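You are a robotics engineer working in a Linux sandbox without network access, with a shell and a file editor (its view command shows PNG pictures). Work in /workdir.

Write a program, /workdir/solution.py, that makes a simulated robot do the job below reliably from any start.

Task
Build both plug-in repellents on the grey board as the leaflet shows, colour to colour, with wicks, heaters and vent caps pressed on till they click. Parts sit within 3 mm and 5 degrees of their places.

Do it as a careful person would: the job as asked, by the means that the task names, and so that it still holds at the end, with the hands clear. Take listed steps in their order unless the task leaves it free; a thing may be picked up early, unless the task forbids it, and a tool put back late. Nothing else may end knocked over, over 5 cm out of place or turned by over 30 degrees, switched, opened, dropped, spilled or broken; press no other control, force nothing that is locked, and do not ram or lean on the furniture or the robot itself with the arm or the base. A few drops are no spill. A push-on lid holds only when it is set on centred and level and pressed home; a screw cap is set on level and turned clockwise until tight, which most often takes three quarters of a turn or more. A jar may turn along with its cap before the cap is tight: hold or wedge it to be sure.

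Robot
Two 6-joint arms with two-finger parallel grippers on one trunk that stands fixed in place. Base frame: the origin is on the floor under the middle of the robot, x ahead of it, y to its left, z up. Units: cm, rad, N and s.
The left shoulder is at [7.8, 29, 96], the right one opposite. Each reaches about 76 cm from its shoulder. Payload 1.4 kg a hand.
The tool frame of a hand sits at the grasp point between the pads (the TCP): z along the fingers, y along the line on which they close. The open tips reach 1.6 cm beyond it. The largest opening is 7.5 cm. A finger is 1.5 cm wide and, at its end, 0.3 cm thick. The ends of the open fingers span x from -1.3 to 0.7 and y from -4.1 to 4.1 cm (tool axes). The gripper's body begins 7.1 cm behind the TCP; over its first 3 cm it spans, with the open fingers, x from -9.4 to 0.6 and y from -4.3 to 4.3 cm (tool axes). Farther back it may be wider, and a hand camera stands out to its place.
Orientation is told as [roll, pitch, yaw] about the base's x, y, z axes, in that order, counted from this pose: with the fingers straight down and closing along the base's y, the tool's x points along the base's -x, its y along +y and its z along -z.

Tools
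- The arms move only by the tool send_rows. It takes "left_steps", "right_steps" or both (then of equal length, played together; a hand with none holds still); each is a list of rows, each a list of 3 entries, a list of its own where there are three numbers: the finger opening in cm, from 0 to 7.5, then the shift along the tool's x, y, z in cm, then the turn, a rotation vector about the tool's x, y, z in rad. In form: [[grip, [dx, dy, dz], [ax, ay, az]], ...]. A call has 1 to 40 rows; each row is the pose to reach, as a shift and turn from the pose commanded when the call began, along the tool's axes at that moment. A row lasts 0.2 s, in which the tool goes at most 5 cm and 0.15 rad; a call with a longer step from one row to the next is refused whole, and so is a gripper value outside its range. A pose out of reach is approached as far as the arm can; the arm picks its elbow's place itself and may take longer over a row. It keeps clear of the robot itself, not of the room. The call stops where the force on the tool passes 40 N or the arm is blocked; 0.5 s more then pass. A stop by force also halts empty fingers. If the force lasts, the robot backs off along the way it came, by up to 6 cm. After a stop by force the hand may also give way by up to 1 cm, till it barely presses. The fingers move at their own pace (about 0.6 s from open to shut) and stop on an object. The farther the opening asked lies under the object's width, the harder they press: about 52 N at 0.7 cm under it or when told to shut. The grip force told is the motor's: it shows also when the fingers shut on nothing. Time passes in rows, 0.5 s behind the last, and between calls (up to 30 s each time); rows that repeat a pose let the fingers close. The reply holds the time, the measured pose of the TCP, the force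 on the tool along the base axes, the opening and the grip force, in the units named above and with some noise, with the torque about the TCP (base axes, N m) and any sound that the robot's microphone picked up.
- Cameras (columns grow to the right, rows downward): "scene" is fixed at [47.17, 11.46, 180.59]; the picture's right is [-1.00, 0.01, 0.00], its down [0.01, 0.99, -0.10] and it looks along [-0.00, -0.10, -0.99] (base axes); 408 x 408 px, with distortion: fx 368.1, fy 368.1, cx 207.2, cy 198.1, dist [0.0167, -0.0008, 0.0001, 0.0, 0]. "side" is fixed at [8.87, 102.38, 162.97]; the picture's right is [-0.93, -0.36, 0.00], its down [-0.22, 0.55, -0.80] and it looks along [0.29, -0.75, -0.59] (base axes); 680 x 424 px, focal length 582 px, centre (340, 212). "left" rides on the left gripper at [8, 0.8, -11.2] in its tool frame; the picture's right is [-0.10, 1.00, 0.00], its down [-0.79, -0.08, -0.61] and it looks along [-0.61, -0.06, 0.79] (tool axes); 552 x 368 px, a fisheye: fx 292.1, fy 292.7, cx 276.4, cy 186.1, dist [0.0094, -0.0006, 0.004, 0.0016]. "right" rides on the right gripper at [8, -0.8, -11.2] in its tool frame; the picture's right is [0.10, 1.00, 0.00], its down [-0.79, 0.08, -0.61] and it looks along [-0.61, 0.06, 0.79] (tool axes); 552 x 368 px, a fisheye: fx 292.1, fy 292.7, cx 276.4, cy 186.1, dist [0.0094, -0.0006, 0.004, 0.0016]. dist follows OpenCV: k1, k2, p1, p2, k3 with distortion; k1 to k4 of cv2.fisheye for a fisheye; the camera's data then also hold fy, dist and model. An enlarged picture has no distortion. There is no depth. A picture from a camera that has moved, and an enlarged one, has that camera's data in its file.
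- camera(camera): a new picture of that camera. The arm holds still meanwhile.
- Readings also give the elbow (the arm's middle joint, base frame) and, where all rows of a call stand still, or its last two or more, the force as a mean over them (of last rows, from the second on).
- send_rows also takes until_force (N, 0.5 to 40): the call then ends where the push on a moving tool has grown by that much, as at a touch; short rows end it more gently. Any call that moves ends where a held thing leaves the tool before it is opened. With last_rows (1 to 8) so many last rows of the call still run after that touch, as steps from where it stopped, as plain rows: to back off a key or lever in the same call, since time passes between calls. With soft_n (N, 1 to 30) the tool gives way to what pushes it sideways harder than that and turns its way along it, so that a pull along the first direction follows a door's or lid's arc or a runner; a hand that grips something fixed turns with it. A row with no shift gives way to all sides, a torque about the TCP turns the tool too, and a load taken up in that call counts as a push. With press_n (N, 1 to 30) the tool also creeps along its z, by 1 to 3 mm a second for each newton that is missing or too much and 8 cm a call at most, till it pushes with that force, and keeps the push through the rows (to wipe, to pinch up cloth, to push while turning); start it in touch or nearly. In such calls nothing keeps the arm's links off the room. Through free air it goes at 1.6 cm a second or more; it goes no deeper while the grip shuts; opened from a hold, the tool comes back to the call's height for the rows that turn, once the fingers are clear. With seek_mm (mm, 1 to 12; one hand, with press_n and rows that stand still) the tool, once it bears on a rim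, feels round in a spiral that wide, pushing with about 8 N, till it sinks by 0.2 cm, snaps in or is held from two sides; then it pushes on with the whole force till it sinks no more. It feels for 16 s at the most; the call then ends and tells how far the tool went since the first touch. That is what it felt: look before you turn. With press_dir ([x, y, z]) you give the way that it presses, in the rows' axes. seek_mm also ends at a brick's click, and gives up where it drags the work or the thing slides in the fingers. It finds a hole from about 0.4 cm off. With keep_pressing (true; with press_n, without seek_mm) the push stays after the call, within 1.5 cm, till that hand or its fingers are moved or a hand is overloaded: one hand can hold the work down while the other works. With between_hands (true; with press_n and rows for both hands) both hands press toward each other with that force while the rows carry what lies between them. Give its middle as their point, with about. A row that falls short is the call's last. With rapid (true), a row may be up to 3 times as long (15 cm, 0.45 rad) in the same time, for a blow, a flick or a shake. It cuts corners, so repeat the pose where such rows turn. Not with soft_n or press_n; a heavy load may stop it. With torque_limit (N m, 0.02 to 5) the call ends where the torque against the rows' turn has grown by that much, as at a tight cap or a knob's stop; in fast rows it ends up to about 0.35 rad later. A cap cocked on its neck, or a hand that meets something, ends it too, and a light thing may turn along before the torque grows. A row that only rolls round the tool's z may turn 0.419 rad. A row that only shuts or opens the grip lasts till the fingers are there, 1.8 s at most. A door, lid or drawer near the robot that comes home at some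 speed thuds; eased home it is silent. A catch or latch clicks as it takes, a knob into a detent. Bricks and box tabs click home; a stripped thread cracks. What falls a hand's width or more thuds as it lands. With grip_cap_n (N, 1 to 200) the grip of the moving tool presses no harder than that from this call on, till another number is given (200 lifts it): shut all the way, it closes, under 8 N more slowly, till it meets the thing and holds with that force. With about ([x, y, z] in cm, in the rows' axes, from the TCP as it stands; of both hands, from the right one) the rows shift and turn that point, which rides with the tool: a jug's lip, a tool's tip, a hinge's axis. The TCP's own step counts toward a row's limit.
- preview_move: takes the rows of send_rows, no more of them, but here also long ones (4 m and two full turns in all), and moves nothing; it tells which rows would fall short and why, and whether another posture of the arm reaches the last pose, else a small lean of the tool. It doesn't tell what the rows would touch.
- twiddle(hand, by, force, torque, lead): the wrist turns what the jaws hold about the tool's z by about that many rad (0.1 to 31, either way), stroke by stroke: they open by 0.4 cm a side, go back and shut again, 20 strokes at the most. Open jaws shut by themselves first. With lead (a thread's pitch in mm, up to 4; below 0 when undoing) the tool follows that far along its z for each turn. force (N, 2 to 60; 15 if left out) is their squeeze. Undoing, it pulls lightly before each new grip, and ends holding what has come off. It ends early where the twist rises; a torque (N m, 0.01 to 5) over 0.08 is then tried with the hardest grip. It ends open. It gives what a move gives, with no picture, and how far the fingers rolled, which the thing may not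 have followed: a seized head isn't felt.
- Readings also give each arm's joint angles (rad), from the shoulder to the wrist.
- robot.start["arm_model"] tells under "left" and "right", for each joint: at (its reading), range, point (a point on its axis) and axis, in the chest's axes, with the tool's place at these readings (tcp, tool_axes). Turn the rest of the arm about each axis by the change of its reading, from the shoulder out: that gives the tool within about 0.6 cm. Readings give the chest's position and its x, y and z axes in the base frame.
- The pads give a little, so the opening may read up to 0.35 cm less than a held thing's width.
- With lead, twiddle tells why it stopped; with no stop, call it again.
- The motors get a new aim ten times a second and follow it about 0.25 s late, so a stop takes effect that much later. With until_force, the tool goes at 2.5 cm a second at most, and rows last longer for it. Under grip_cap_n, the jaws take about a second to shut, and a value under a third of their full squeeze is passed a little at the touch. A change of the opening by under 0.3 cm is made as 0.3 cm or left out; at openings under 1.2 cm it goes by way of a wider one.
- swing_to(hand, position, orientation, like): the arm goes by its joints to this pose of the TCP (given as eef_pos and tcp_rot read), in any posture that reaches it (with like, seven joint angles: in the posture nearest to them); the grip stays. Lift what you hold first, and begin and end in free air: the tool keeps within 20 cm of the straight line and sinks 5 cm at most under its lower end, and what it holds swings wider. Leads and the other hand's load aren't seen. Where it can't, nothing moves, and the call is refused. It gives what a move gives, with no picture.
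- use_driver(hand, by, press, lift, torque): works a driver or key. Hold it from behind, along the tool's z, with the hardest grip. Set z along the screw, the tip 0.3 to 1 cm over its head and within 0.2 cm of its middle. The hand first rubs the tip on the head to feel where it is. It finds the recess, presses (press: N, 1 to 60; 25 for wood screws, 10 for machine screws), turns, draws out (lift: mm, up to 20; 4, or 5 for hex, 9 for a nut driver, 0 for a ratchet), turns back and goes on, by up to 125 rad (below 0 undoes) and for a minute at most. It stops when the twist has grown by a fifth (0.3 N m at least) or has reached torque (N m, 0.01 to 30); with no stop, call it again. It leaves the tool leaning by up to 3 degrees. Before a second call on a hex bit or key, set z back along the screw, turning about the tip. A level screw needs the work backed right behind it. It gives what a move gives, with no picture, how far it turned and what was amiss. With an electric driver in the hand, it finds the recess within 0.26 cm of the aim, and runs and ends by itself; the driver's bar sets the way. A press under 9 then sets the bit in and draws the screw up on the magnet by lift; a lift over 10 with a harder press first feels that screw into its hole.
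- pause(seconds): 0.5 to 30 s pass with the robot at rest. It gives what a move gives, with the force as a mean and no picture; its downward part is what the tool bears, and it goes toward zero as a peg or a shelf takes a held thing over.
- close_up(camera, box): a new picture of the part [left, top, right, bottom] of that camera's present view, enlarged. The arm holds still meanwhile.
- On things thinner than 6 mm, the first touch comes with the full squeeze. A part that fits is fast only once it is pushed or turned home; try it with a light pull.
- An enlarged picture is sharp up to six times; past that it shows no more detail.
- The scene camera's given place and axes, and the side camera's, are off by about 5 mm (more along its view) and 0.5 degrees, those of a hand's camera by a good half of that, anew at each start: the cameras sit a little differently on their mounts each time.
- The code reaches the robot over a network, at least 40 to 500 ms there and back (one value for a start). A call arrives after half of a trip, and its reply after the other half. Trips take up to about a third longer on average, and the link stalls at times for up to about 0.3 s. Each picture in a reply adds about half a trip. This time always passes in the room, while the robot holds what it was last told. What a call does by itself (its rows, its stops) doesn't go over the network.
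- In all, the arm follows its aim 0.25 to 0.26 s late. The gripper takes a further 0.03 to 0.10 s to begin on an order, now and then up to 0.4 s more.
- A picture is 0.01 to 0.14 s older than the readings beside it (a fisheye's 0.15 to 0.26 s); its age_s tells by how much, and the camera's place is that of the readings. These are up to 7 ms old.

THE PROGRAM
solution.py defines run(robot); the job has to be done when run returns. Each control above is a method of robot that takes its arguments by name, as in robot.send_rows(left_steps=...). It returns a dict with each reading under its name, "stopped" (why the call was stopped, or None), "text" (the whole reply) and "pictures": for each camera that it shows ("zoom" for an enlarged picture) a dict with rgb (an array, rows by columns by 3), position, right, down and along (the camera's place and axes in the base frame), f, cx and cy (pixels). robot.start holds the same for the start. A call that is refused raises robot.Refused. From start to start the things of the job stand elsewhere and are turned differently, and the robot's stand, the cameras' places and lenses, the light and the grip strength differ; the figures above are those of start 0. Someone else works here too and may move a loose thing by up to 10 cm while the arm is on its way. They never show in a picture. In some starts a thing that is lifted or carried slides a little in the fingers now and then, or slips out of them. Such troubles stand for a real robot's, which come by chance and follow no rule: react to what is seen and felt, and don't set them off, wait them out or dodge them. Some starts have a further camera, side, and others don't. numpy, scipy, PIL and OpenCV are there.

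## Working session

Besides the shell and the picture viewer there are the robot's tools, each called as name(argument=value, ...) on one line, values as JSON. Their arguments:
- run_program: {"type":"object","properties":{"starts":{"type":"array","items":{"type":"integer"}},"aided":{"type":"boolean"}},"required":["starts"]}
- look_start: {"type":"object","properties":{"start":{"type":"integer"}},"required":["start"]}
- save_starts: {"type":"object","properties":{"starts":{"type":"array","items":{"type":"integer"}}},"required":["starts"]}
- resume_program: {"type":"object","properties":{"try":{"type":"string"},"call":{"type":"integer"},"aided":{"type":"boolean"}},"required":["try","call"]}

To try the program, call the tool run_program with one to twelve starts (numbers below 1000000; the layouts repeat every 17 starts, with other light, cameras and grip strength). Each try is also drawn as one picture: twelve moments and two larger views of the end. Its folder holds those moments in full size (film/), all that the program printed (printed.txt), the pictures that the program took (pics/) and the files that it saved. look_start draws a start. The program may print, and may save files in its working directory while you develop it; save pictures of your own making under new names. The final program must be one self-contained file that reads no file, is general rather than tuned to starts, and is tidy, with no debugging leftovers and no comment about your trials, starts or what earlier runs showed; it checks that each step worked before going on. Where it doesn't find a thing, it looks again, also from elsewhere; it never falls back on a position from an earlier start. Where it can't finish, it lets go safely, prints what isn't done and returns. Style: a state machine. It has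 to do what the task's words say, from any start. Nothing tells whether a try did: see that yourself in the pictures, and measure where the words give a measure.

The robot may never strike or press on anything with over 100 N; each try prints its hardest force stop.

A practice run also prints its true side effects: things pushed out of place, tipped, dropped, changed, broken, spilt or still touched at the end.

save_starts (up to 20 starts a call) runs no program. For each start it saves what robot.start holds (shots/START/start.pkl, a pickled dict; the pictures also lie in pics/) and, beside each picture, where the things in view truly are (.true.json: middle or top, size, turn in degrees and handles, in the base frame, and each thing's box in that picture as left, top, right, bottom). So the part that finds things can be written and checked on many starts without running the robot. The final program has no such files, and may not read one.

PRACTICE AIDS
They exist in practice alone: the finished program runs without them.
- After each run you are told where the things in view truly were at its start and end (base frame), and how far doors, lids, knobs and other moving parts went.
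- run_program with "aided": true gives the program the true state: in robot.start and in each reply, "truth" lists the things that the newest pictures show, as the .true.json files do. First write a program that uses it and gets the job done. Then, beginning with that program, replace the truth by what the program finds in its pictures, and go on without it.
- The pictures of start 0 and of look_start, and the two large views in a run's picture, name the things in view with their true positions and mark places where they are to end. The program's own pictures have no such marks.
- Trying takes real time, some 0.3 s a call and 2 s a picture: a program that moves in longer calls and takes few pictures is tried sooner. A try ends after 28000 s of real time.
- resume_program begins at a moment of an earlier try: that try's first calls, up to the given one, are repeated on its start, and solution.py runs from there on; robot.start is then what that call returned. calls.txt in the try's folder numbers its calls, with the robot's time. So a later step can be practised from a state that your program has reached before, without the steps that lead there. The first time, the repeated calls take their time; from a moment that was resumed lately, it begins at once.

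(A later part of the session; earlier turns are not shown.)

```bash
cd /workdir && cat src/h_room.py src/d_parts.py
```

```text
# ---------------------------------------------------------------- what stands where

LEAST_SCORE = {"board": 0.45, "leaflet": 0.45, "block": 0.5, "heater": 0.45, "cap": 0.5, "bottle": 0.42, "wick": 0.6}
REST_COSTS = {"bottle": (0.0, 0.7), "wick": (0.3, 0.0), "heater": (1.0, 6.0), "cap": (0.0, 0.7)}
STOCK = [(BOARD, 1), (LEAFLET, 1), (BLOCK, 2), *[(kind, 1) for kind in (*HEATER.values(), *CAP.values())],
         (BOTTLE, 2), (WICK, 2)]


def both_ways(kind, frame, standing=False):
    """The pose, and for a turned part that lies on its side, or else stands, also the pose end for end."""
    other = frame @ pose(kind.middle) @ spin(X * np.pi) @ pose(-kind.middle)
    return [frame, other] if kind.turned and (standing or abs(frame[2, 2]) < 0.7) else [frame]


def tipped(kind, frame, tilt):
    return nudged(frame, np.r_[0, 0, 0, tilt], apply(frame, kind.middle))


def lowered(things, kind, frame):
    """The pose let down, from a little above, till it bears on the table or on a thing that it more than grazes."""
    points, graze = apply(frame, kind.cloud), 0.4
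    drops = np.linspace(2.0, TABLE_Z - points[:, 2].min(), 60)
    inside = np.zeros((len(drops), len(points)), bool)
    for thing in things:
        if thing.distance(points).min() < kind.radius:
            sunk = points + np.outer(drops - graze, Z)[:, None]
            inside |= thing.distance(sunk.reshape(-1, 3)).reshape(inside.shape) < -graze
    return shifted(frame, Z * drops[np.r_[(inside & ~inside[0]).any(1)[1:], True].argmax()])


def settled(things, kind, frame):
    """The lowest of the poses that a thing can tip to on what is under it."""
    tilts = grid(*[np.linspace(-0.4, 0.4, 9)] * 2).reshape(-1, 2)
    frames = [lowered(things, kind, tipped(kind, frame, (*tilt, 0))) for tilt in tilts]
    return frames[np.argmin([apply(frame, kind.middle)[2] for frame in frames] + 0.3 * np.abs(tilts).sum(1))]


def levelled(kind, frame):
    """The pose tipped into one of the thing's rests, if it is near to one."""
    ups = [rest[2, :3] for rest in kind.rests]
    ups = [np.r_[unit(frame[2, :2]) * np.hypot(*up[:2]), up[2]] for up in ups] if kind.turned else ups
    up = frame[:3, :3] @ max(ups, key=lambda up: up @ frame[2, :3])
    return tipped(kind, frame, np.cross(up, Z)) if up[2] > math.cos(0.11) else frame


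class Room:
    """The model of the table and what is on it."""

    def __init__(self, robot):
        self.things, self.spots, self.mounted, self.lost = [Thing(ROBOT, np.eye(4))], np.zeros((0, 2)), {}, set()
        self.cameras = [FixedCamera(robot, name) for name in ("scene", "side") if name in robot.start["pictures"]]

    def all(self, kind):
        return [thing for thing in self.things if thing.kind is kind]

    def without(self, *left_out):
        return [thing for thing in self.things if thing not in left_out]

    @property
    def board(self):
        return self.all(BOARD)[0]

    def mount(self, part, frame):
        """Notes that a part sits on the board, and so goes wherever that goes."""
        part.pose, self.mounted[part] = frame, inv(self.board.pose) @ frame

    def loose(self, *left_out):
        return [thing for thing in self.without(*left_out, *self.mounted) if thing.kind not in (ROBOT, LEAFLET, WALL)]

    def missing(self):
        return [kind for kind, count in STOCK if len(self.all(kind)) < count]

    def forget(self, thing):
        """Drops a thing from the model. A part that is lost may turn up anywhere, and lie any way."""
        self.things.remove(thing)
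        self.mounted.pop(thing, None)
        if thing.kind.name in SEATS:
            self.lost.add(thing.kind)

    def confirm(self, camera, paints, kind, frame, known, any_way=False):
        """Looks closely at a likely pose. Gives the true pose, or None if no such thing is there."""
        middle, grain = apply(frame, kind.middle), max(kind.radius / 14, 0.3)
        if kind is not LEAFLET:
            paints = Paints(camera.look(around(middle, kind.radius + 3.5)), paints.table)
        starts, foot, found = both_ways(kind, frame), (*middle[:2], floor_of(kind, frame)), []
        starts += [paints.match_rest(kind, rest, foot, 3.0, known)[1] for rest in kind.rests if any_way]
        for start in starts:
            score, frame = paints.polish(kind, start, 2.5, known)
            frame = settled(known, kind, frame) if any_way and score > LEAST_SCORE[kind.name] else frame
            share, frame = refine(paints.view, kind.shape, frame, [thing.body for thing in known], frame,
                                  springs((grain, grain, 0.01), (0.001, 0.001, 0.1)), grain * np.array([1.5, 1, 0.6, 0.4]))
            note("confirm", kind.name, round(score, 2), round(share, 2), apply(frame, kind.middle), frame[2, :3])  # DEV
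            if score > LEAST_SCORE[kind.name] and share > 0.25:
                found.append((score + 0.5 * share, frame))
        return best_of(found)[1] if found else None

    def candidates(self, camera, paints, kind):
        """Lists of (score, pose) for a kind of thing, from its likeliest places and rests to the less likely ones."""
        if kind.name == "heater":
            yield sorted((paints.polish(kind, block.pose @ spin(Z * angle) @ HEATER_ON_BLOCK, 2, self.things)
                          for block in self.all(BLOCK) for angle in (0, np.pi)), key=lambda row: -row[0])
        yield paints.search(kind, kind.rests[:1], self.things)
        if kind.rests[1:]:
            yield paints.search(kind, kind.rests[1:], self.things)
        if kind in self.lost:
            for below, height in ((BOARD, PLATE_TOP), (BOARD, RING_TOP), (BLOCK, BLOCK_TOP), (BOARD, STRIP_TOP)):
                for thing in self.all(below):
                    close = Paints(camera.look(around(thing.middle, below.radius + 3)), paints.table)
                    yield close.search(kind, kind.rests, self.things, TABLE_Z + height)

    def find(self, camera, paints, kind, count):
        """Searches an overview till count things of the kind are known."""
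        for found in self.candidates(camera, paints, kind):
            for score, frame in found[:count + 2]:
                vacant = all(thing.distance(apply(frame, kind.cloud)).min() > -1.2 for thing in self.all(kind))
                if score > 0.8 * LEAST_SCORE[kind.name] and vacant:
                    frame = self.confirm(camera, paints, kind, frame, self.things, kind in self.lost)
                    self.things += [Thing(kind, frame, kind in self.lost)] if frame is not None else []
                if len(self.all(kind)) == count:
                    return

    def search(self, camera, paints):
        for kind, count in STOCK:
            if len(self.all(kind)) < count:
                self.find(camera, paints, kind, count)
            if kind is BOARD and self.all(BOARD):
                for part, frame in self.mounted.items():
                    part.pose = self.board.pose @ frame
        for leaflet in self.all(LEAFLET) if not self.all(WALL) else ():
            heading = spin(Z * paints.table_heading(math.atan2(leaflet.pose[1, 1], leaflet.pose[0, 1])))
            self.things.append(Thing(WALL, pose(leaflet.pose[:3, 3] * [1, 1, 0]) @ heading @ pose(X * WALL_BEHIND_LEAFLET)))

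    def check(self, camera, paints, thing):
        """Follows a known thing that may have shifted a little, and forgets it if it is gone."""
        others = self.without(thing, *[other for other in self.loose() if other.handled and rests_on(other, thing)])
        score, frame = paints.polish(thing.kind, thing.pose, 2.5, others)
        moved = np.linalg.norm(apply(frame, thing.kind.cloud) - thing.points, axis=1).max() > 0.7 + 0.05 * thing.kind.radius
        if score < 0.8 * LEAST_SCORE[thing.kind.name]:
            frame = None
        elif moved or thing.handled:
            frame = self.confirm(camera, paints, thing.kind, frame, others)
        else:
            frame = thing.pose
        note("check", thing.kind.name, round(score, 2), "gone" if frame is None else (frame - thing.pose)[:3, 3])  # DEV
        if frame is None:
            self.forget(thing)
        else:
            thing.pose, thing.handled = frame, False

    def survey(self, held):
        """Brings the model up to date from the fixed cameras."""
        for camera in self.cameras:
            paints = Paints(camera.overview())
            if camera is self.cameras[0]:
                for thing in self.loose(*held):
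                    self.check(camera, paints, thing)
                spots = grid(*[np.arange(low, high, 2.5) for low, high in WORK_AREA.T]).reshape(-1, 2)
                self.spots = spots[paints.bare(spots, 5.5)]
            self.search(camera, paints)
            if not self.missing():
                break

    def is_disturbed(self):
        """Whether bare table shows where a loose thing should be."""
        places = np.array([thing.middle[:2] for thing in self.loose()])
        return Paints(self.cameras[0].overview()).bare(places, 1.5).any()

    def overhang(self, point):
        """How far a point lies beyond the roomy places of the table."""
        return (ConvexHull(self.spots).equations @ [*point[:2], 1]).max() if len(self.spots) > 10 else 0.0

    def free_spots(self, part):
        """Some places, well apart, to set the part down on: roomy, in easy reach and not far from it."""
        points = on_table(self.spots)
        room = np.min([thing.distance(points + Z * height) for thing in self.without(part) for height in (0.5, 6.0)], axis=0)
        reach = np.min([np.linalg.norm(self.spots - base[:2], axis=1) for base in BASE.values()], axis=0)
        worth = np.minimum(room, 13) - 0.25 * np.abs(reach - 42) - 0.08 * np.linalg.norm(points - part.middle, axis=1)
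        worth -= np.maximum(np.linalg.norm(points - self.board.middle, axis=1) - 36, 0)
        spots = []
        for index in np.argsort(-worth):
            if room[index] > part.kind.radius + 1.5 and all(np.linalg.norm(self.spots[index] - spot) > 6 for spot in spots):
                spots.append(self.spots[index])
        return spots[:10]

    def rests(self, part):
        """Poses, with their costs, in which the part can wait for a new grip. A heater stands best on a block."""
        kind, yaws = part.kind, [spin(Z * angle) for angle in np.radians(np.arange(0, 360, 20))]
        rests = [(pose((*spot, TABLE_Z)) @ yaw @ rest, cost) for spot in self.free_spots(part)
                 for rest, cost in zip(kind.rests, REST_COSTS[kind.name]) for yaw in (yaws[:1] if is_spinless(kind, rest) else yaws)]
        for block, yaw, x, y in itertools.product(self.all(BLOCK) * (kind.name == "heater"), yaws, (-1, 1), (-6.5, -2, 2, 6.5)):
            heater = Thing(kind, block.pose @ pose((x, y, BLOCK_TOP)) @ yaw @ pose(-HEATER_WEIGHT))
            if (block.distance(apply(heater.pose, HEATER_PINS)).min() > 0.7
                    and clearances(self.without(part, block), heater.points, 2.0).min() > 1):
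                rests.append((heater.pose, 0.0))
        return rests


# ---------------------------------------------------------------- the hand and the things of the job

TIP, TIP_FRONT, TIP_BACK = 1.6, 0.55, -0.64
FINGER = np.array([[TIP, TIP_BACK, 0.0, 0.28], [-1.03, -2.8, 0.04, 0.76], [-5.4, -6.94, 0.3, 2.55]])
HAND_CAMERA = np.array([8.85, 0.0, -12.3])
SIDES = {"orange": -5.5, "blue": 5.5}
RING_Y, SOCKET, PLATE_TOP, RING_TOP, STRIP_TOP, BLOCK_TOP = -1.95, 5.2, 1.2, 2.5, 6.4, 4.7


def fingers_shape(gap):
    shape = Shape()
    for side in (-1, 1):
        tip, knee, root = ([(x, side * (gap / 2 + y), z) for x in (TIP_FRONT, back) for y in (inner, outer)]
                           for z, back, inner, outer in FINGER)
        shape.block(tip + knee, "black").block(knee + root, "black")
        shape.line(tip[0], tip[1], 1, 4).line(tip[0], tip[2], 1, 6)
        for corner in (1, 2):
            shape.line(tip[corner], knee[corner], 1, 12).line(knee[corner], root[corner], 1, 12)
    return shape.block(CORNERS * [10.25, 13, 3] + [-9.6, -6.5, -9.3], "black")


@functools.lru_cache(None)
def hand_cloud(gap, outward=0.0):
    """Points on the fingers, the gripper's body, its motor and its camera, in the tool frame."""
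    points = []
    for z in (1.6, 1.0, 0.3, -0.4, -1.03, -2.0, -3.0, -4.2, -5.4):
        back, inner, outer = (np.interp(-z, -FINGER[:, 0], column) for column in FINGER.T[1:])
        points += [(x, side * (gap / 2 + y), z) for side in (-1, 1) for y in (inner, outer)
                   for x in np.linspace(back, TIP_FRONT, 3 if z > -1.5 else 4)]
    half = max(4.3, gap / 2 + 2.75)
    points += [(x, y, z) for z in (-6.4, -9.6) for x in np.linspace(-10, 0.65, 5) for y in np.linspace(-half, half, 5)]
    points += [(-4.4 + 3.1 * math.cos(a), 3.1 * math.sin(a), z) for z in (-12, -14.5, -17, -19.5) for a in range(6)]
    points += [(x, 0.1 * outward * x, -12.2) for x in (0.5, 2.5, 4.5, 6.5)]
    camera = pose(HAND_CAMERA + 0.9 * outward * Y) @ spin(-0.66 * Y) @ spin(0.1 * outward * Z)
    return np.vstack([points, apply(camera, 2.2 * (CORNERS - 0.5))])


Grip = collections.namedtuple("Grip", "tool width gap cost")


def grip(point, depth, axes, width, cost=0.0, spare=1.8):
    """The grip that has this point between the pads, depth beyond the TCP."""
    return Grip(pose(point, axes) @ pose((0.1 * (TIP - depth), 0, -depth)), width, min(width + spare, 7.5), cost)


def top_grip(lowest, axes, width, cost):
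    """The grip on a stub, with the finger ends coming no lower than a point on its axis."""
    tool = pose(lowest, axes) @ pose((0, 0, -TIP))
    ends = apply(tool, [(TIP_FRONT, 0, TIP), (TIP_BACK, 0, TIP), (-1.2, 0, 0.9)])
    middle = apply(tool, (-0.1, 0, TIP - 0.3))
    return Grip(shifted(tool, np.r_[lowest[:2] - middle[:2], lowest[2] - ends[:, 2].min()]), width, width + 1.8, cost)


class Kind:
    """A sort of thing: its looks, the room it takes, how it rests on the table and how it is held.

    Solids are rows (is round, low corner, high corner); rests are rotation vectors, the usual one first."""

    def __init__(self, name, paints, shape, solids, rests=(0 * Z,), grips=(), turned=False, middle=None):
        self.name, self.paints, self.shape, self.solids, self.turned = name, paints, shape, solids, turned
        points = []
        for is_round, low, high in solids:
            angle = np.arange(8) * np.pi / 4
            rim = np.c_[np.cos(angle), np.sin(angle)]
            rim = rim if is_round else np.round(rim)
            points += [np.add(low, np.subtract(high, low) * [*(0.5 + 0.5 * xy), z]) for xy in rim for z in (0, 0.5, 1)]
        self.cloud = np.array(points)
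        self.middle = np.array(middle) if middle else (self.cloud.min(0) + self.cloud.max(0)) / 2
        self.radius = np.linalg.norm(self.cloud - self.middle, axis=1).max()
        self.rests = [shifted(rest, -np.r_[apply(rest, self.middle)[:2], apply(rest, shape.marks[:, :3])[:, 2].min(initial=0)])
                      for rest in map(spin, rests)]
        self.grips = [row for row in grips if self.distance(apply(row.tool, hand_cloud(row.width + 0.4))).min() > 0.12]

    def distance(self, points):
        """Signed distance of points in the thing's frame from its solids."""
        nearest = np.full(len(points), np.inf)
        for is_round, low, high in self.solids:
            half, offset = np.subtract(high, low) / 2, points - np.add(high, low) / 2
            out = np.abs(offset) - half
            if is_round:
                out = np.c_[np.hypot(offset[:, 0], offset[:, 1]) - half[0], out[:, 2]]
            nearest = np.minimum(nearest, np.linalg.norm(np.maximum(out, 0), axis=1) + np.minimum(out.max(1), 0))
        return nearest


def cylinder(radius, low, high, x=0.0, y=0.0):
    return True, (x - radius, y - radius, low), (x + radius, y + radius, high)


PITCHES = np.radians(np.arange(-176.25, 180, 7.5))
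TILTS = np.radians(np.arange(-45, 68, 7.5))


def board_kind():
    shape = Shape().box((-11, -6.25, 0), (11, 6.25, PLATE_TOP), "plate", 0.3, (24, 14, 1))
    shape.box((-10, 0.86, PLATE_TOP), (10, 5.645, STRIP_TOP), "white", 1.0, (30, 8, 8))
    solids = [(False, (-11, -6.25, 0), (11, 6.25, PLATE_TOP)), (False, (-10, 0.85, 0), (10, 5.65, STRIP_TOP))]
    top = STRIP_TOP + 0.005
    for colour, x in SIDES.items():
        shape.lathe([(2.35, PLATE_TOP, colour, 0.6), (2.35, RING_TOP, colour, 1), (1.9, RING_TOP, colour, 1),
                     (1.9, PLATE_TOP, colour, 0.4)], (x, RING_Y))
        shape.lathe([(2.005, top, colour, 0.7), (1.845, top, colour, 0.7)], (x, RING_Y + SOCKET))
        for side in (-0.95, 0.95):
            shape.lathe([(0.26, top, "hole", 0.3), (0, top, "hole", 0)], (x + side, RING_Y + SOCKET))
        solids.append(cylinder(2.35, 0, RING_TOP, x, RING_Y))
    return Kind("board", ("white", "plate"), shape, solids)


def block_kind():
    low, high = (-3, -8.5, 0), (3, 8.5, BLOCK_TOP)
    grips = [grip((0, y, 3.6), 0.6, hand_axes(along, tilt), 6.0)
             for y in (-6.5, 6.5) for along in (-np.pi / 2, np.pi / 2) for tilt in TILTS]
    return Kind("block", ("wood",), Shape().box(low, high, "wood", 1, (8, 20, 6)), [(False, low, high)], grips=grips)


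def leaflet_kind():
    """The frame lies in the sheet: x along its foot, z up its slope, y into the stand behind it."""
    shape = Shape().block(CORNERS * [42, 0.2, 30.6] - [21, 0, 0], "white")
    corners = [(-21, 0, 0), (21, 0, 0), (21, 0, 30.6), (-21, 0, 30.6)]
    for start, end in zip(corners, corners[1:] + corners[:1]):
        shape.line(start, end, 1, 30)
    shape.box((5.7, -0.01, 2.6), (19.4, 0.1, 7.2), "ink", 0).box((-7, -0.01, 4.3), (2, 0.1, 10), "ink", 0)
    return Kind("leaflet", ("white", "orange", "blue"), shape, [(False, (-21, 0, 0), (21, 14, 30.6))], [-X * np.pi / 6],
                middle=(0, 0, 15.3))


def bottle_kind():
    shape = Shape().lathe([(0, 0, "amber", 0), (1.57, 0, "amber", 0.3), (1.75, 0.18, "amber", 1), (1.755, 1.57, "amber", 0),
                           (1.768, 1.59, "white", 1), (1.768, 3.41, "amber", 1), (1.75, 3.43, "amber", 0),
                           (1.75, 3.8, "amber", 0), (1.68, 4.04, "amber", 0), (1.06, 4.6, "unknown", 0.3),
                           (0.768, 4.6, "amber", 0.4), (0.768, 5.4, "unknown", 0.6), (0.505, 5.4, "amber", 0.6),
                           (0.505, 4.0, "amber", 0), (0, 4.0, "amber", 0)])
    grips = [grip(Z * 3.1, 0.3, hand_axes(0, pitch), 3.5) for pitch in PITCHES]
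    grips += [top_grip(Z * 4.6, hand_axes(0, tilt), 1.55, 2.0) for tilt in TILTS]
    return Kind("bottle", ("amber",), shape, [cylinder(1.77, 0, 4.2), cylinder(0.8, 0, 5.4)],
                [0 * Z, Y * np.pi / 2], grips, True)


def wick_kind():
    shape = Shape().lathe([(0, 0, "black", 0), (0.25, 0, "black", 1), (0.35, 0.25, "black", 0), (0.35, 4.9, "hole", 0),
                           (0.88, 4.9, "grey", 0), (0.88, 4.0, "white", 0.5), (1.15, 4.0, "white", 1),
                           (1.15, 5.22, "white", 0.7), (1.07, 5.3, "white", 0.7), (0.35, 5.3, "black", 1),
                           (0.35, 6.85, "black", 0), (0.25, 7.1, "black", 1), (0, 7.1, "black", 0)])
    grips = [grip(Z * 4.65, 0.98, hand_axes(0, pitch), 2.3) for pitch in PITCHES]
    grips += [grip(Z * z, 1.2, hand_axes(0, pitch), 0.7, 2.0, 1.0) for pitch in PITCHES for z in (0.7, 6.6)]
    grips += [grip(Z * 0.5, 1.2, hand_axes(bank, pitch), 0.7, 2.5, 1.0)
              for pitch in np.radians(np.arange(138, 149, 2)) for bank in np.radians((0, 2.5, 5, 7.5))]
    for side, axes in itertools.product((-1, 1), (np.eye(3), turn(Z * np.radians(5)))):
        grips.append(grip(axes @ (0.55, 0, 4.65), TIP, axes @ turn(side * X * np.pi / 2) @ turn(-Y * np.pi / 2), 1.3, 1.0))
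    return Kind("wick", ("white", "black"), shape, [cylinder(0.35, 0, 7.1), cylinder(1.15, 4.0, 5.3)],
                [Y * np.pi / 2, Y * (np.pi / 2 - 0.2)], grips, True)


def cap_kind(colour):
    shape = Shape().lathe([(1.6, 0, colour, 1), (2.1, 0, colour, 1), (2.1, 1.7, colour, 1), (0.59, 1.7, colour, 1),
                           (0.59, 1.0, colour, 1), (1.6, 1.0, colour, 0.5), (1.6, 0, colour, 0)])
    grips = [grip(Z * (0.85 + 0.42 * np.sign(math.cos(pitch))), 0.85, hand_axes(0, pitch), 4.2) for pitch in PITCHES]
    return Kind("cap", (colour,), shape, [cylinder(2.1, 0, 1.7)], [0 * Z, Y * np.pi / 2, X * np.pi], grips, True)


def heater_kind(colour):
    shape = Shape().lathe([(1.3, 0, "white", 1), (2.5, 0, "white", 1), (2.51, 0.4, colour, 1), (2.51, 2.6, "white", 1),
                           (2.5, 3.0, "white", 1), (1.5, 3.0, "grey", 1), (1.5, 3.8, "grey", 1), (0.635, 3.8, "grey", 1),
                           (0.635, 2.0, "hole", 0), (1.3, 2.0, "hole", 0), (1.3, 0, "hole", 0)])
    shape.box((-1.75, 1.7, 0.08), (1.75, 6.85, 2.46), colour, 0.6, (10, 14, 7))
    for side in (-0.95, 0.95):
        shape.lathe([(0, -1.8, "steel", 0), (0.2, -1.8, "steel", 0.3), (0.2, 0, "steel", 0)], (side, SOCKET))
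    solids = [cylinder(2.5, 0, 3.0), cylinder(1.5, 0, 3.8), (False, (-1.8, 0, 0), (1.8, 6.9, 2.5)),
              (False, (-1.15, 5.0, -1.8), (1.15, 5.4, 0))]
    grips = []
    for along in (-np.pi / 2, np.pi / 2):
        grips += [grip((0, y, 1.55), 0.6, hand_axes(along, pitch), 3.6, cost)
                  for pitch in PITCHES for y, cost in ((4.5, 0.0), (5.5, 0.3))]
        grips += [grip(Z * 1.75, 0.4, hand_axes(along + swing, tilt), 5.0, 1.0 + swing ** 2)
                  for tilt in TILTS for swing in np.radians(np.arange(-36, 37, 12))]
        grips += [grip(Z * 1.5, 0.4, hand_axes(along, pitch), 5.0, 1.5) for pitch in PITCHES if abs(pitch) > 0.8]
    grips += [top_grip(Z * 3.17, hand_axes(heading, tilt), 3.0, 2.5)
              for tilt in TILTS for heading in np.radians(np.arange(0, 360, 12))]
    rests = [X * 0.233, -X * np.pi / 2, X * (np.pi + 0.245), *(unit((-0.111, side, 0)) * np.pi / 2 for side in (-1, 1))]
    return Kind("heater", (colour,), shape, solids, rests, grips)


BOARD, BLOCK, LEAFLET, BOTTLE, WICK = board_kind(), block_kind(), leaflet_kind(), bottle_kind(), wick_kind()
HEATER = {colour: heater_kind(colour) for colour in SIDES}
CAP = {colour: cap_kind(colour) for colour in SIDES}
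ROBOT = Kind("robot", (), Shape(), [(False, (-8, -42.5, 81), (17, 42.5, 86)), cylinder(6.5, 0, 175, -1, 0),
                                cylinder(5.5, 86, 100, 6, 30), cylinder(5.5, 86, 100, 6, -30)])
WALL, WALL_BEHIND_LEAFLET = Kind("wall", (), Shape(), [(False, (0, -150, 0), (20, 150, 200))]), 19.5
HEATER_ON_BLOCK, HEATER_WEIGHT = pose((0, 1.0, BLOCK_TOP)), np.array([0, 1.7, 0])
HEATER_PINS = np.array([(x, SOCKET, -0.9) for x in (-1.15, 0, 1.15)])

# Per part: its height over the table when home. Then, over that: where it is clear of everything, where it is just
# short of the first touch, how high it may be let go and how low it is brought in the hand. Last, the point and the
# finger opening to press it home with.
Seat = collections.namedtuple("Seat", "height clear mouth engaged lowest press_point press_gap")
SEATS = {"bottle": Seat(PLATE_TOP, 6.5, 1.9, 0.65, 0.0, (0, 0, 5.4), 2.8),
         "wick": Seat(1.89, 6.3, 5.2, 2.0, 1.0, (0, 0, 5.3), 0.9),
         "heater": Seat(STRIP_TOP, 4.5, 2.9, 1.2, 0.0, (0, 4.4, 2.5), 1.2),
         "cap": Seat(STRIP_TOP + 3.0, 3.5, 1.3, 0.5, 0.0, (0, 0, 1.7), 2.2)}


class Thing:
    """A handled thing has to be looked at anew; of a doubted one it is not known for sure how it lies."""

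    def __init__(self, kind, frame, doubted=False):
        self.kind, self.pose, self.handled, self.doubted = kind, frame, False, doubted
        self.first_place = self.middle

    @property
    def body(self):
        return self.kind.shape, self.pose

    @property
    def middle(self):
        return apply(self.pose, self.kind.middle)

    @property
    def points(self):
        return apply(self.pose, self.kind.cloud)

    def distance(self, points):
        return self.kind.distance(apply(inv(self.pose), points))


def rests_on(upper, lower):
    return upper.middle[2] > lower.middle[2] + 1 and lower.distance(upper.points).min() < 0.5
```

```bash
cd /workdir && cat src/g_arm.py src/f_plan.py
```

```text
# ---------------------------------------------------------------- the cameras and the arms

GRIP_FORCE = 30
BACKDROP = Shape().block(CORNERS * [400, 400, 1] + [-200, -200, 30], "unknown")


class Trouble(Exception):
    """A step did not work out; the job looks at the table anew."""


def tucked(heading):
    return np.array([heading, -0.38, 1.66, 1.35, 0.0, 0.0])


def square_box(pixels, lens, least):
    """The smallest square about the pixels that lies in the camera's picture."""
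    size = np.array(np.shape(lens["rgb"])[1::-1])
    low, high = np.clip(pixels.min(0), 0, size), np.clip(pixels.max(0), 0, size)
    side = min(max(*(high - low), least), *size)
    corner = np.clip((low + high - side) / 2, 0, size - side)
    return [int(value) for value in (*corner, *(corner + side))]


def around(point, radius):
    return point + radius * np.r_[np.eye(3), -np.eye(3)]


class FixedCamera:
    def __init__(self, robot, name):
        self.robot, self.name, self.lens = robot, name, robot.start["pictures"][name]

    def overview(self):
        picture = dict(self.robot.camera(camera=self.name)["pictures"][self.name])
        if np.any(picture.get("dist", 0)):
            matrix = np.array([[picture["f"], 0, picture["cx"]], [0, picture["f"], picture["cy"]], [0, 0, 1.0]])
            picture["rgb"] = cv2.undistort(np.ascontiguousarray(picture["rgb"]), matrix, np.array(picture["dist"], float))
        return View(picture)

    def look(self, points):
        """An enlarged picture that takes in these points."""
        box = square_box(View(self.lens).project(points), self.lens, 60)
        return View(self.robot.close_up(camera=self.name, box=box)["pictures"]["zoom"])


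class Arm(Limb):
    """Each call asks for the step from the pose as read to the wanted one, which takes out the joints' sag."""

    def __init__(self, robot, hand):
        super().__init__(hand)
        self.robot, self.lens = robot, robot.start["pictures"][hand]
        self.reply, self.read = robot.start, tool_pose(robot.start, hand)
        self.given_mount = self.mount = inv(self.read) @ View(self.lens).camera
        self.gap, self.mount_share, self.parked, self.clicked = 7.5, 0.65, False, False
        self.part = self.grip = None

    @property
    def tool(self):
        return self.as_true(self.read)

    @property
    def opening(self):
        return self.reply[self.hand + "_finger_gap"]

    @property
    def force(self):
        return np.array(self.reply.get(self.hand + "_mean force", self.reply[self.hand + "_wrist_force"]))

    @property
    def fingers(self):
        return fingers_shape(round(self.opening, 2)), self.tool

    def believe(self, tool):
        self.learn(self.read, tool)
        self.take_along()

    def take_along(self):
        if self.part:
            self.part.pose = self.tool @ inv(self.grip.tool)

    # ------------------------------------------------------------ moving

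    def step(self, steps, **options):
        """One call through steps in the tool's frame. Gives why it stopped early, if it did."""
        rows = [[float(self.gap), step[:3, 3].tolist(), turn_of(step).tolist()] for step in steps]
        before, self.reply = self.opening, self.robot.send_rows(**{self.hand + "_steps": rows}, **options)
        self.read = tool_pose(self.reply, self.hand)
        self.take_along()
        heard = str(self.reply.get("heard"))
        self.clicked = (self.clicked or "snap" in heard or "click" in heard) and "pop" not in heard
        if self.part and (self.opening < before - 0.4 or "left the tool" in str(self.reply["stopped"])):
            raise Trouble(f"the {self.part.kind.name} slipped in the fingers")
        return self.reply["stopped"]

    def send(self, tools, **options):
        return self.step(inv(self.read) @ self.as_read(tools), **options)

    def line(self, *stops, pace=1.5, **options):
        """Straight moves from pose to pose, at pace cm a row."""
        tools = [self.tool]
        for end in stops:
            start = tools[-1]
            count = int(max(distance_between(start, end) / pace, angle_between(start, end) / 0.07)) + 1
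            tools += [between(start, end, (row + 1) / count) for row in range(count)]
        return self.send(tools[1:41], **options)

    def settle(self, tool, tolerance, tries=3):
        """Moves till the readings agree with the pose."""
        for _ in range(tries):
            if distance_between(tool, self.tool) < tolerance and angle_between(tool, self.tool) < 0.015:
                break
            self.line(tool)

    def follow(self, corners):
        reads = way_through(self.hand, corners)
        for first in range(0, len(reads) - 1, 39):
            if self.step(inv(self.read) @ reads[first:first + 40]):
                raise Trouble(f"the {self.hand} arm was stopped on its way: {self.reply['stopped']}")
        if distance_between(self.read, reads[-1]) > 4 or angle_between(self.read, reads[-1]) > 0.2:
            raise Trouble(f"the {self.hand} arm fell short")

    def way(self, things, start, end):
        load = apply(inv(self.grip.tool), self.part.kind.cloud) if self.part else None
        corners = plan_way([thing for thing in things if thing is not self.part], self, start, end,
                           (self.opening, self.opening if self.part else self.gap), load)
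        if corners is None:
            self.mishaps.append(self.as_true(forward(self.hand, end)))
            raise Trouble(f"the {self.hand} arm has no clear way")
        return corners

    def travel(self, things, tool):
        """Goes to a pose by a clear way. From the parking place it swings round tucked in, over what isn't surveyed."""
        here, end = self.joints(self.tool)[0], self.joints(tool)[0]
        corners = [here, *self.way(things, tucked(end[0]), end)] if self.parked else self.way(things, here, end)
        self.parked = False
        self.follow(corners)

    def park(self, things):
        """Tucks the arm in and swings it out to the side, clear of the table and of the cameras' view."""
        if not self.parked:
            here = self.joints(self.tool)[0]
            self.follow(self.way(things, here, tucked(here[0])) + [tucked(OUTWARD[self.hand] * np.pi / 2)])
            self.parked = True

    def swing(self, heading):
        """Turns the tucked arm, high over everything, with the fingers wide open."""
        self.gap, self.parked = 7.5, False
        self.follow([self.joints(self.tool)[0], tucked(heading)])

    def touch(self, force, tools):
        """Goes through the poses while creeping down to bear on something with this force."""
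        return self.send(tools, press_n=force, press_dir=(-self.read[2, :3]).tolist())

    def push(self, point, forces):
        """Pushes straight down with a point of the tool, harder and harder till something clicks, and eases off."""
        total = np.eye(4)
        for force in forces:
            if self.clicked:
                break
            step = yielding(self.hand, self.read, apply(self.read, point), self.force - Z * force)
            if self.step([between(np.eye(4), step, part) for part in (0.25, 0.5, 0.75, 1, 1, 1)]):
                return
            note("push", force, self.force, self.tool[:3, 3], self.clicked)  # DEV
            total = total @ step
        if forces:
            self.step([between(np.eye(4), inv(total), part) for part in (0.25, 0.5, 0.75, 1)])

    # ------------------------------------------------------------ gripping

    def set_gap(self, gap, **options):
        self.gap = gap
        self.send([self.tool], **options)

    def grasp(self, part, grip):
        self.set_gap(0.0, grip_cap_n=GRIP_FORCE)
        note("gripped", self.opening, self.reply[self.hand + "_grip_force"], (inv(part.pose @ grip.tool) @ self.tool)[:3, 3])  # DEV
        part.handled = True
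        if not -0.5 < self.opening - grip.width < 0.3:
            self.let_go(grip.gap)
            raise Trouble(f"the fingers missed the {part.kind.name}")
        self.part, self.grip = part, grip

    def still_holds(self):
        """Lets the fingers come to rest, and tells whether they have anything left between them."""
        part, self.part = self.part, None
        self.set_gap(0.0)
        self.part = part if self.opening > 0.25 else None
        return self.part is not None

    def let_go(self, gap):
        self.part = None
        for _ in range(3):
            self.set_gap(gap)
            if self.opening > gap - 0.6:
                return
        raise Trouble(f"the {self.hand} hand does not open")

    # ------------------------------------------------------------ seeing

    def zoom(self, pixels, least):
        picture = self.robot.close_up(camera=self.hand, box=square_box(pixels, self.lens, least))["pictures"]["zoom"]
        self.read = View(picture).camera @ inv(self.given_mount)
        self.take_along()
        return View(picture, self.tool @ self.mount)

    def overview(self):
        return self.zoom(np.array([[self.lens["cx"], self.lens["cy"]]]), np.inf)

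    def look(self, points):
        """An enlarged picture of the hand's camera that takes in these points."""
        local = apply(inv(self.tool @ self.mount), points)
        angle = np.arctan2(np.hypot(local[:, 0], local[:, 1]), local[:, 2])
        return self.zoom(unit(local[:, :2]) * angle[:, None] * self.lens["f"] + [self.lens["cx"], self.lens["cy"]], 100)

    def calibrate(self):
        """Finds where the camera truly sits, from the open fingers in its picture."""
        ends = [(x, y * (self.opening / 2 + 1.5), z) for y in (-1, 1) for x, z in ((1, 3), (-2, -2))]
        view = self.look(apply(self.tool, ends))
        (shape, tool), axes, behind = self.fingers, view.camera[:3, :3], [(BACKDROP, view.camera)]
        starts = [slide(view, shape, shifted(tool, farther * axes[:, 2]), behind, 0.8, 0.08)[1]
                  for farther in (0, 0.6, -0.6, 1.2, -1.2)]
        share, seen = best_of(refine(view, shape, start, behind, tool, springs((0.3, 0.3, 0.7), 0.005, axes),
                                     (0.3, 0.2, 0.12, 0.08, 0.05)) for start in starts)
        if share > self.mount_share:
            self.mount, self.mount_share = inv(seen) @ view.camera, share
        note("mount", round(share, 2), (self.mount - self.given_mount)[:3, 3])  # DEV


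# ---------------------------------------------------------------- planning grips and ways

HOVER, REGRASP_COST, LEAST_MARGIN, MOST_SHOVE, PARTS = 5.5, 4.0, 0.0, 3.5, np.linspace(0, 1, 6)
Move = collections.namedtuple("Move", "cost arm grip start goal seated awkwardness")
Drag = collections.namedtuple("Drag", "cost arm moved tool shift")


def clearances(things, points, margins):
    """The distance of each point from the table and the things, in multiples of its margin."""
    flat, margins = points.reshape(-1, 3), np.broadcast_to(margins, points.shape[:-1]).ravel()
    distance = flat[:, 2] - TABLE_Z
    for thing in things:
        corners = thing.points
        near = np.flatnonzero(flat[:, 2] < corners[:, 2].max() + 3 * margins)
        beyond = np.abs(flat[near, :2] - (corners.max(0) + corners.min(0))[:2] / 2) - np.ptp(corners, axis=0)[:2] / 2
        near = near[beyond.max(1) < 3 * margins[near] + 0.5]
        distance[near] = np.minimum(distance[near], thing.distance(flat[near]))
    return (distance / margins).reshape(points.shape[:-1])


def hand_room(things, arm, tools, gap, slack=0.0):
    """Room (1 is just enough) about the finger ends, and about the rest of the hand and arm, at each tool pose."""
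    cloud = hand_cloud(round(gap, 1), OUTWARD[arm.hand])
    size = np.linalg.norm(cloud * [1, 0, 1], axis=1)
    room = clearances(things, placed(tools, cloud), 0.06 + 0.07 * size + slack)
    links = clearances(things, arm_points(arm.hand, arm.joints(tools)[0]), 5.0 + slack)
    return room[..., size < 3.5].min(-1), np.minimum(room[..., size >= 3.5].min(-1), links.min(-1) ** 3)


def backed(tools, distance):
    """Tool poses drawn back from a grip: upwards, but in the plane of the pads."""
    across = tools[..., :3, 1]
    return shifted(tools, distance * unit(Z - across * across[..., 2:]))


def is_steep(tools):
    return (tools[..., 2, 2] < -0.4) & (np.abs(tools[..., 2, 1]) < 0.72)


def posture_costs(arm, tools, rise, least=LEAST_MARGIN):
    """How awkward each tool pose is for the arm, there and rise above it; infinite where it can't be had.

    Poses like those in which something went wrong count as awkward."""
    q, margin = arm.joints(tools)
    margin = np.minimum(margin, arm.joints(shifted(tools, Z * rise))[1])
    cost = 0.012 / np.maximum(margin, 0.03) ** 2 + 100 * np.maximum(0.03 - margin, 0) + q[..., 4:] ** 2 @ [0.5, 0.1]
    cost += 6 * tools[..., 2, 1] ** 2 + 2 * (1 + tools[..., 2, 2]) ** 2
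    for mishap in arm.mishaps:
        cost += 2 * np.exp(-(((tools - mishap) / [0.45, 0.45, 0.45, 8]) ** 2).sum((-1, -2)))
    outer = (placed(tools, np.array([HAND_CAMERA, (-10, 0, -6.4)]))[..., 2] - [1.0, 0.0]).min(-1)
    return np.where((margin > least) & (outer > TABLE_Z + 0.8), cost, np.inf)


def room_costs(things, arm, tools, gap, rise, least=0.5):
    """How cramped each tool pose is, and the way up from it. With less than enough room it is a last resort."""
    way = np.stack([backed(tools, part * rise) for part in (0, 0.25, 0.6, 1)], -3)
    ends, rest = (room.min(-1) for room in hand_room(things, arm, way, gap))
    room = np.minimum(ends, rest)
    cost = 0.7 * np.exp(1 - ends) + 2 * np.exp(1.5 * (1 - rest)) + (room < 1) * (6 + 20 * (1 - room))
    return np.where(room >= least, cost, np.inf)


def view_costs(things, tools, point):
    """How poorly the hand's camera sees a point from each tool pose: from too low, or past something."""
    rays = unit(placed(tools, HAND_CAMERA[None]) - point)
    others = [thing for thing in things if thing.distance(point[None])[0] > 0]
    hidden = clearances(others, point + rays * np.c_[[2, 3.5, 5, 7, 9]], 0.3).min(-1) < 1
    return 4 * np.maximum(1 - rays[..., 0, 2] / 0.5, 0) ** 2 + 2.0 * hidden


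def is_usable(things, arm, tool, gap):
    """Whether a planned tool pose will still do, now that the hand's camera has seen the place."""
    return np.isfinite(posture_costs(arm, tool, 2.0, 0.004) + room_costs(things, arm, tool, gap, 2.0, 0.25))


def rate_grips(things, arms, kind, frame, grips, rise=HOVER, eye=HOVER, checked=True):
    """For a thing at frame: the cost of each grip for each arm, and the spin of the thing that has this cost.

    The hand comes from rise above the grip, and takes its last look from eye above it."""
    level = -math.atan2(frame[2, 0], frame[2, 1]) + np.pi / 2 if abs(frame[2, 2]) < 0.7 else 0.0
    frames = np.array([frame @ spin(Z * (level + angle))
                       for angle in (np.radians(np.arange(0, 360, 10)) if kind.turned else [0.0])])
    tools = frames[:, None] @ np.array([row.tool for row in grips])
    gaps, steep = np.array([row.gap for row in grips]), is_steep(tools)
    costs = np.full((len(arms), *steep.shape), np.inf)
    for arm, cost in zip(arms, costs):
        cost[steep] = posture_costs(arm, tools[steep], rise)
        chosen = np.isfinite(cost)
        cost[chosen] += view_costs(things * checked, shifted(tools[chosen], Z * eye), apply(frame, kind.middle))
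        for gap in np.unique(gaps) if checked else ():
            chosen = np.isfinite(cost) & (gaps == gap)
            if chosen.any():
                cost[chosen] += room_costs(things, arm, tools[chosen], gap, rise)
    return costs.min(1), frames[costs.argmin(1)]


def plan_move(things, arms, part, seat, rests, held=None, direct=True):
    """The first move on the cheapest way of the part to its seat, with up to two stops at rests for a new grip.

    held is (arm, grip) when the part is in a hand already; without direct, the first move ends at a rest."""
    kind, way = part.kind, SEATS[part.kind.name]
    others = [thing for thing in things if thing is not part]
    grips = kind.grips + ([held[1]] if held else [])
    own = np.array([row.cost for row in grips])
    if held:
        start = np.full((len(arms), len(grips)), np.inf)
        start[arms.index(held[0]), -1] = 0.0
    else:
        start, start_frames = rate_grips(things, arms, kind, part.pose, grips)
    if not np.isfinite(start).any():
        return None
    goal, goal_frames = rate_grips(others, arms, kind, shifted(seat, Z * way.lowest), grips, way.clear - way.lowest, 1.0)
    goal += [0.0 if way.lowest else 0.8 * math.acos(-row.tool[2, 2]) ** 2 for row in grips]
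    tables, checked = np.full((1, *goal.shape), np.inf), {}
    if rests and (not direct or (start + own + goal).min() > 2 * REGRASP_COST):
        tables = np.array([rate_grips(others, arms, kind, rest, grips, checked=False)[0] + 0.5 + cost for rest, cost in rests])
    for _ in range(60):
        # carry[n]: the cost from each grip on, with n stops at the most; onward[n]: the same from each rest on.
        carry, onward, ends = [own + goal], [], [goal, goal if direct else goal + np.inf]
        for end in ends:
            onward.append(REGRASP_COST + (tables + carry[-1]).min((1, 2)))
            carry.append(own + np.minimum(end, (tables + onward[-1][:, None, None]).min(0)))
        total = start + carry[-1]
        first = choice = np.unravel_index(total.argmin(), total.shape)
        if not np.isfinite(total[first]):
            return None
        chain = []
        for depth in (1, 0):
            if (own + ends[depth])[choice] <= carry[depth + 1][choice]:
                break
            chain.append((tables[:, choice[0], choice[1]] + onward[depth]).argmin())
            choice = np.unravel_index((tables[chain[-1]] + carry[depth]).argmin(), total.shape)
        if all(index in checked for index in chain):
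            frame = checked[chain[0]][first] if chain else shifted(goal_frames[first], -Z * way.lowest)
            return Move(total[first], arms[first[0]], grips[first[1]], None if held else start_frames[first], frame,
                        not chain, start[first])
        for index in set(chain) - set(checked):
            rest, cost = rests[index]
            tables[index], checked[index] = rate_grips(others + [Thing(kind, rest)], arms, kind, rest, grips)
            tables[index] += cost
    return None


def way_through(hand, corners, step=1.0):
    """Tool poses along a way through rows of joint angles, step rows of top speed apart and easing at the ends."""
    knots = np.linspace(0, len(corners) - 1, 30 * len(corners) - 29)
    rows = np.stack([np.interp(knots, np.arange(len(corners)), column) for column in np.transpose(corners)], 1)
    tools = forward(hand, rows)
    shifts = np.linalg.norm(np.diff(tools[:, :3, 3], axis=0), axis=1)
    turns = Rotation.from_matrix(tools[1:, :3, :3] @ tools[:-1, :3, :3].transpose(0, 2, 1)).magnitude()
    length = np.r_[0, np.cumsum(np.max([shifts / 4.2, turns / 0.135, np.abs(np.diff(rows, axis=0)).max(1) / 0.2], 0))]
    count = int(length[-1] / step) + 3
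    speed = np.minimum(np.minimum(np.arange(count), np.arange(count)[::-1]) * 0.4 + 0.35, 1)
    marks = np.cumsum(speed) / speed.sum() * length[-1]
    return forward(hand, np.stack([np.interp(marks, length, column) for column in rows.T], 1))


def drawn_back(hand, q, rise, pull):
    """The posture with the wrist higher by rise and nearer by pull, as far as the joints allow."""
    joint = arm_points(hand, q)[2] - BASE[hand]
    reach = math.hypot(*joint[:2]) - SHOULDER
    place = np.array([max(reach - pull, min(reach, 16.0)), joint[2] + rise])
    shoulder, elbow = bend_to(*place * min(1, max(UPPER + FORE - 1.5, math.hypot(reach, joint[2])) / math.hypot(*place)))
    pitch = np.clip(q[1:4].sum() - shoulder - elbow, min(q[3], LOW[3] + 0.12), max(q[3], HIGH[3] - 0.12))
    return np.array([q[0], shoulder, elbow, pitch, *q[4:]])


def plan_way(things, arm, start, end, gaps, load=None):
    """The corners of a clear way between two postures.

    gaps is the fingers' opening at first and from then on; load holds the points of a held part, in the tool frame."""
    ends, best = arm.as_true(forward(arm.hand, np.array([start, end]))), (-np.inf, None)
    for rise, pull in sorted(itertools.product((0, 3, 6, 10, 15, 22), (0, 5, 12)), key=lambda row: row[0] + 0.7 * row[1]):
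        rises = np.maximum(ends[:, 2, 3].min() + rise - ends[:, 2, 3], 0)
        corners = [start, drawn_back(arm.hand, start, rises[0], pull), drawn_back(arm.hand, end, rises[1], pull), end]
        tools = arm.as_true(way_through(arm.hand, corners, 0.4))
        away = np.linalg.norm(tools[:, None, :3, 3] - ends[:, :3, 3], axis=2).min(1)
        slack = np.minimum(0.3 * away, 1.8)[:, None]
        room = np.minimum(*hand_room(things, arm, tools, gaps[1], slack))
        room[:8] = np.min([room[:8], *hand_room(things, arm, tools[:8], gaps[0], slack[:8])], axis=0)
        if load is not None:
            room = np.minimum(room, clearances(things, placed(tools, load), 0.3 + slack).min(-1))
        worth = room.min() / np.clip(min(room[0], room[-1]), 0.3, 1)
        if worth > 0.95:
            return corners
        best = max(best, (worth, corners), key=lambda row: row[0])
    return best[1] if best[0] > 0.4 else None


def lowest_tip(axes):
    """The middle of the lowest edge of the finger ends, in the tool frame."""
    return np.array([TIP_FRONT if axes[2, 0] < 0 else TIP_BACK, -0.28 * np.clip(3 * axes[2, 1], -1, 1), TIP])


def tip_pose(point, axes):
    return pose(point, axes) @ pose(-lowest_tip(axes))


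def plan_press(things, arms, part, busy):
    """The arm and tool pose that push most nearly straight down on a part with the finger ends.

    The busy arm is favoured, and so are fingers that close along the lean of a wick."""
    way = SEATS[part.kind.name]
    point, best = apply(part.pose, way.press_point), (np.inf, None, None)
    tools = np.array([tip_pose(point, hand_axes(heading, tilt)) for heading in np.radians(np.arange(0, 360, 10))
                      for tilt in np.radians(np.arange(3, 52, 3))])
    for arm in arms:
        cost = posture_costs(arm, tools, 3.0) + 1000 * (part.kind is WICK) * np.cross(tools[:, :3, 1], part.pose[:3, 2] * [1, 1, 0])[:, 2] ** 2
        chosen = np.flatnonzero(np.isfinite(cost))
        if len(chosen):
            joint = arm_points(arm.hand, arm.joints(tools[chosen])[0])[:, 2] - point
            cost = cost[chosen] + 12 * np.hypot(joint[:, 0], joint[:, 1]) / joint[:, 2] - (2.0 if arm is busy else 0)
            cost += room_costs(things, arm, shifted(tools[chosen], Z * 0.45), way.press_gap + 0.6, 3.0)
            best = min(best, (cost.min(), arm, tools[chosen[cost.argmin()]]), key=lambda row: row[0])
    return best[1:]


def is_free(things, moved, shift):
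    """Whether the moved things can slide by shift without coming nearer than a finger's width to the others."""
    points = np.vstack([thing.points for thing in moved]) + Z
    room = clearances([thing for thing in things if thing not in moved], points + np.outer(PARTS, shift)[:, None], 0.9)
    return room.min() > min(room[0].min() - 0.3, 1)


def grip_cost_after(things, arms, part, moved, shift):
    after = {thing: Thing(thing.kind, shifted(thing.pose, shift)) if thing in moved else thing for thing in things}
    return rate_grips(list(after.values()), arms, part.kind, after[part].pose, part.kind.grips)[0].min()


def sliding_cost(things, arm, tool, gap, shift):
    tools = tool + np.array([pose(part * shift) - np.eye(4) for part in PARTS])
    return (0.3 * posture_costs(arm, tools, 3.0, -0.08) + room_costs(things, arm, tools, gap, 3.0)).max()


def hooks(things, arms, part):
    """The ways to draw a cap that lies flat to where it can be gripped, with a finger's corner in its hole."""
    others = [thing for thing in things if thing is not part]
    arm = min(arms, key=lambda arm: np.linalg.norm(part.middle - BASE[arm.hand]))
    inward = unit((BASE[arm.hand] - part.middle) * [1, 1, 0])
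    spot, bearing = part.middle + 0.85 * Z + 0.3 * inward, math.atan2(-inward[1], -inward[0])
    angles = np.radians(list(itertools.product(range(-18, 19, 6), range(5, 72, 2), range(-100, 101, 10))))
    tools = np.array([tip_pose(spot, hand_axes(bearing + heading, tilt) @ turn(Z * roll)) for heading, tilt, roll in angles])
    bluntness = 5 * (0.7 - np.abs(tools[:, 2, :2]).min(1))
    costs = bluntness + 0.3 * posture_costs(arm, tools, 3.0, -0.08)
    costs[costs < np.inf] += room_costs(others, arm, tools[costs < np.inf], 0.0, 3.0)
    for angle, length in itertools.product(np.radians(range(-80, 81, 20)), (5, 8, 11, 14)):
        shift = length * turn(Z * angle) @ inward
        if is_free(things, [part], shift):
            onward = 0.15 * length + angle ** 2 + 2 * grip_cost_after(things, arms, part, [part], shift)
            for index in np.argsort(costs)[:12]:
                cost = onward + bluntness[index] + sliding_cost(others, arm, tools[index], 0.0, shift)
                yield Drag(cost, arm, [part], tools[index], shift)


def shoves(things, arms, part):
    """The ways to slide a block, and what stands on it, a little aside if it keeps the hand from the part."""
    for block in things:
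        if block.kind is BLOCK and block.distance(part.points).min() < 9 and not rests_on(part, block):
            moved = [block] + [thing for thing in things if rests_on(thing, block)]
            costs = rate_grips(things, arms, BLOCK, block.pose, BLOCK.grips)[0]
            index, choice = np.unravel_index(costs.argmin(), costs.shape)
            arm, tool = arms[index], block.pose @ BLOCK.grips[choice].tool
            others = [thing for thing in things if thing not in moved]
            for angle in np.radians(range(0, 360, 45)):
                shift = block.first_place + MOST_SHOVE * block.pose[:3, :3] @ turn(Z * angle) @ X - block.middle
                if is_free(things, moved, shift):
                    cost = costs.min() + sliding_cost(others, arm, tool, 7.5, shift)
                    yield Drag(2 + cost + grip_cost_after(things, arms, part, moved, shift), arm, moved, tool, shift)


def plan_drag(things, arms, part, overhang):
    """The best way to bring a part within the hand's reach by sliding it, or what is in the way, on the table."""
    drags = list(shoves(things, arms, part))
    if part.kind.name == "cap" and is_spinless(part.kind, part.pose):
        drags += hooks(things, arms, part)
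    drags = [drag for drag in drags if drag.cost < np.inf
             and overhang(drag.moved[0].middle + drag.shift) < max(overhang(drag.moved[0].middle), 0) + 1]
    return min(drags, key=lambda drag: drag.cost, default=None)
```

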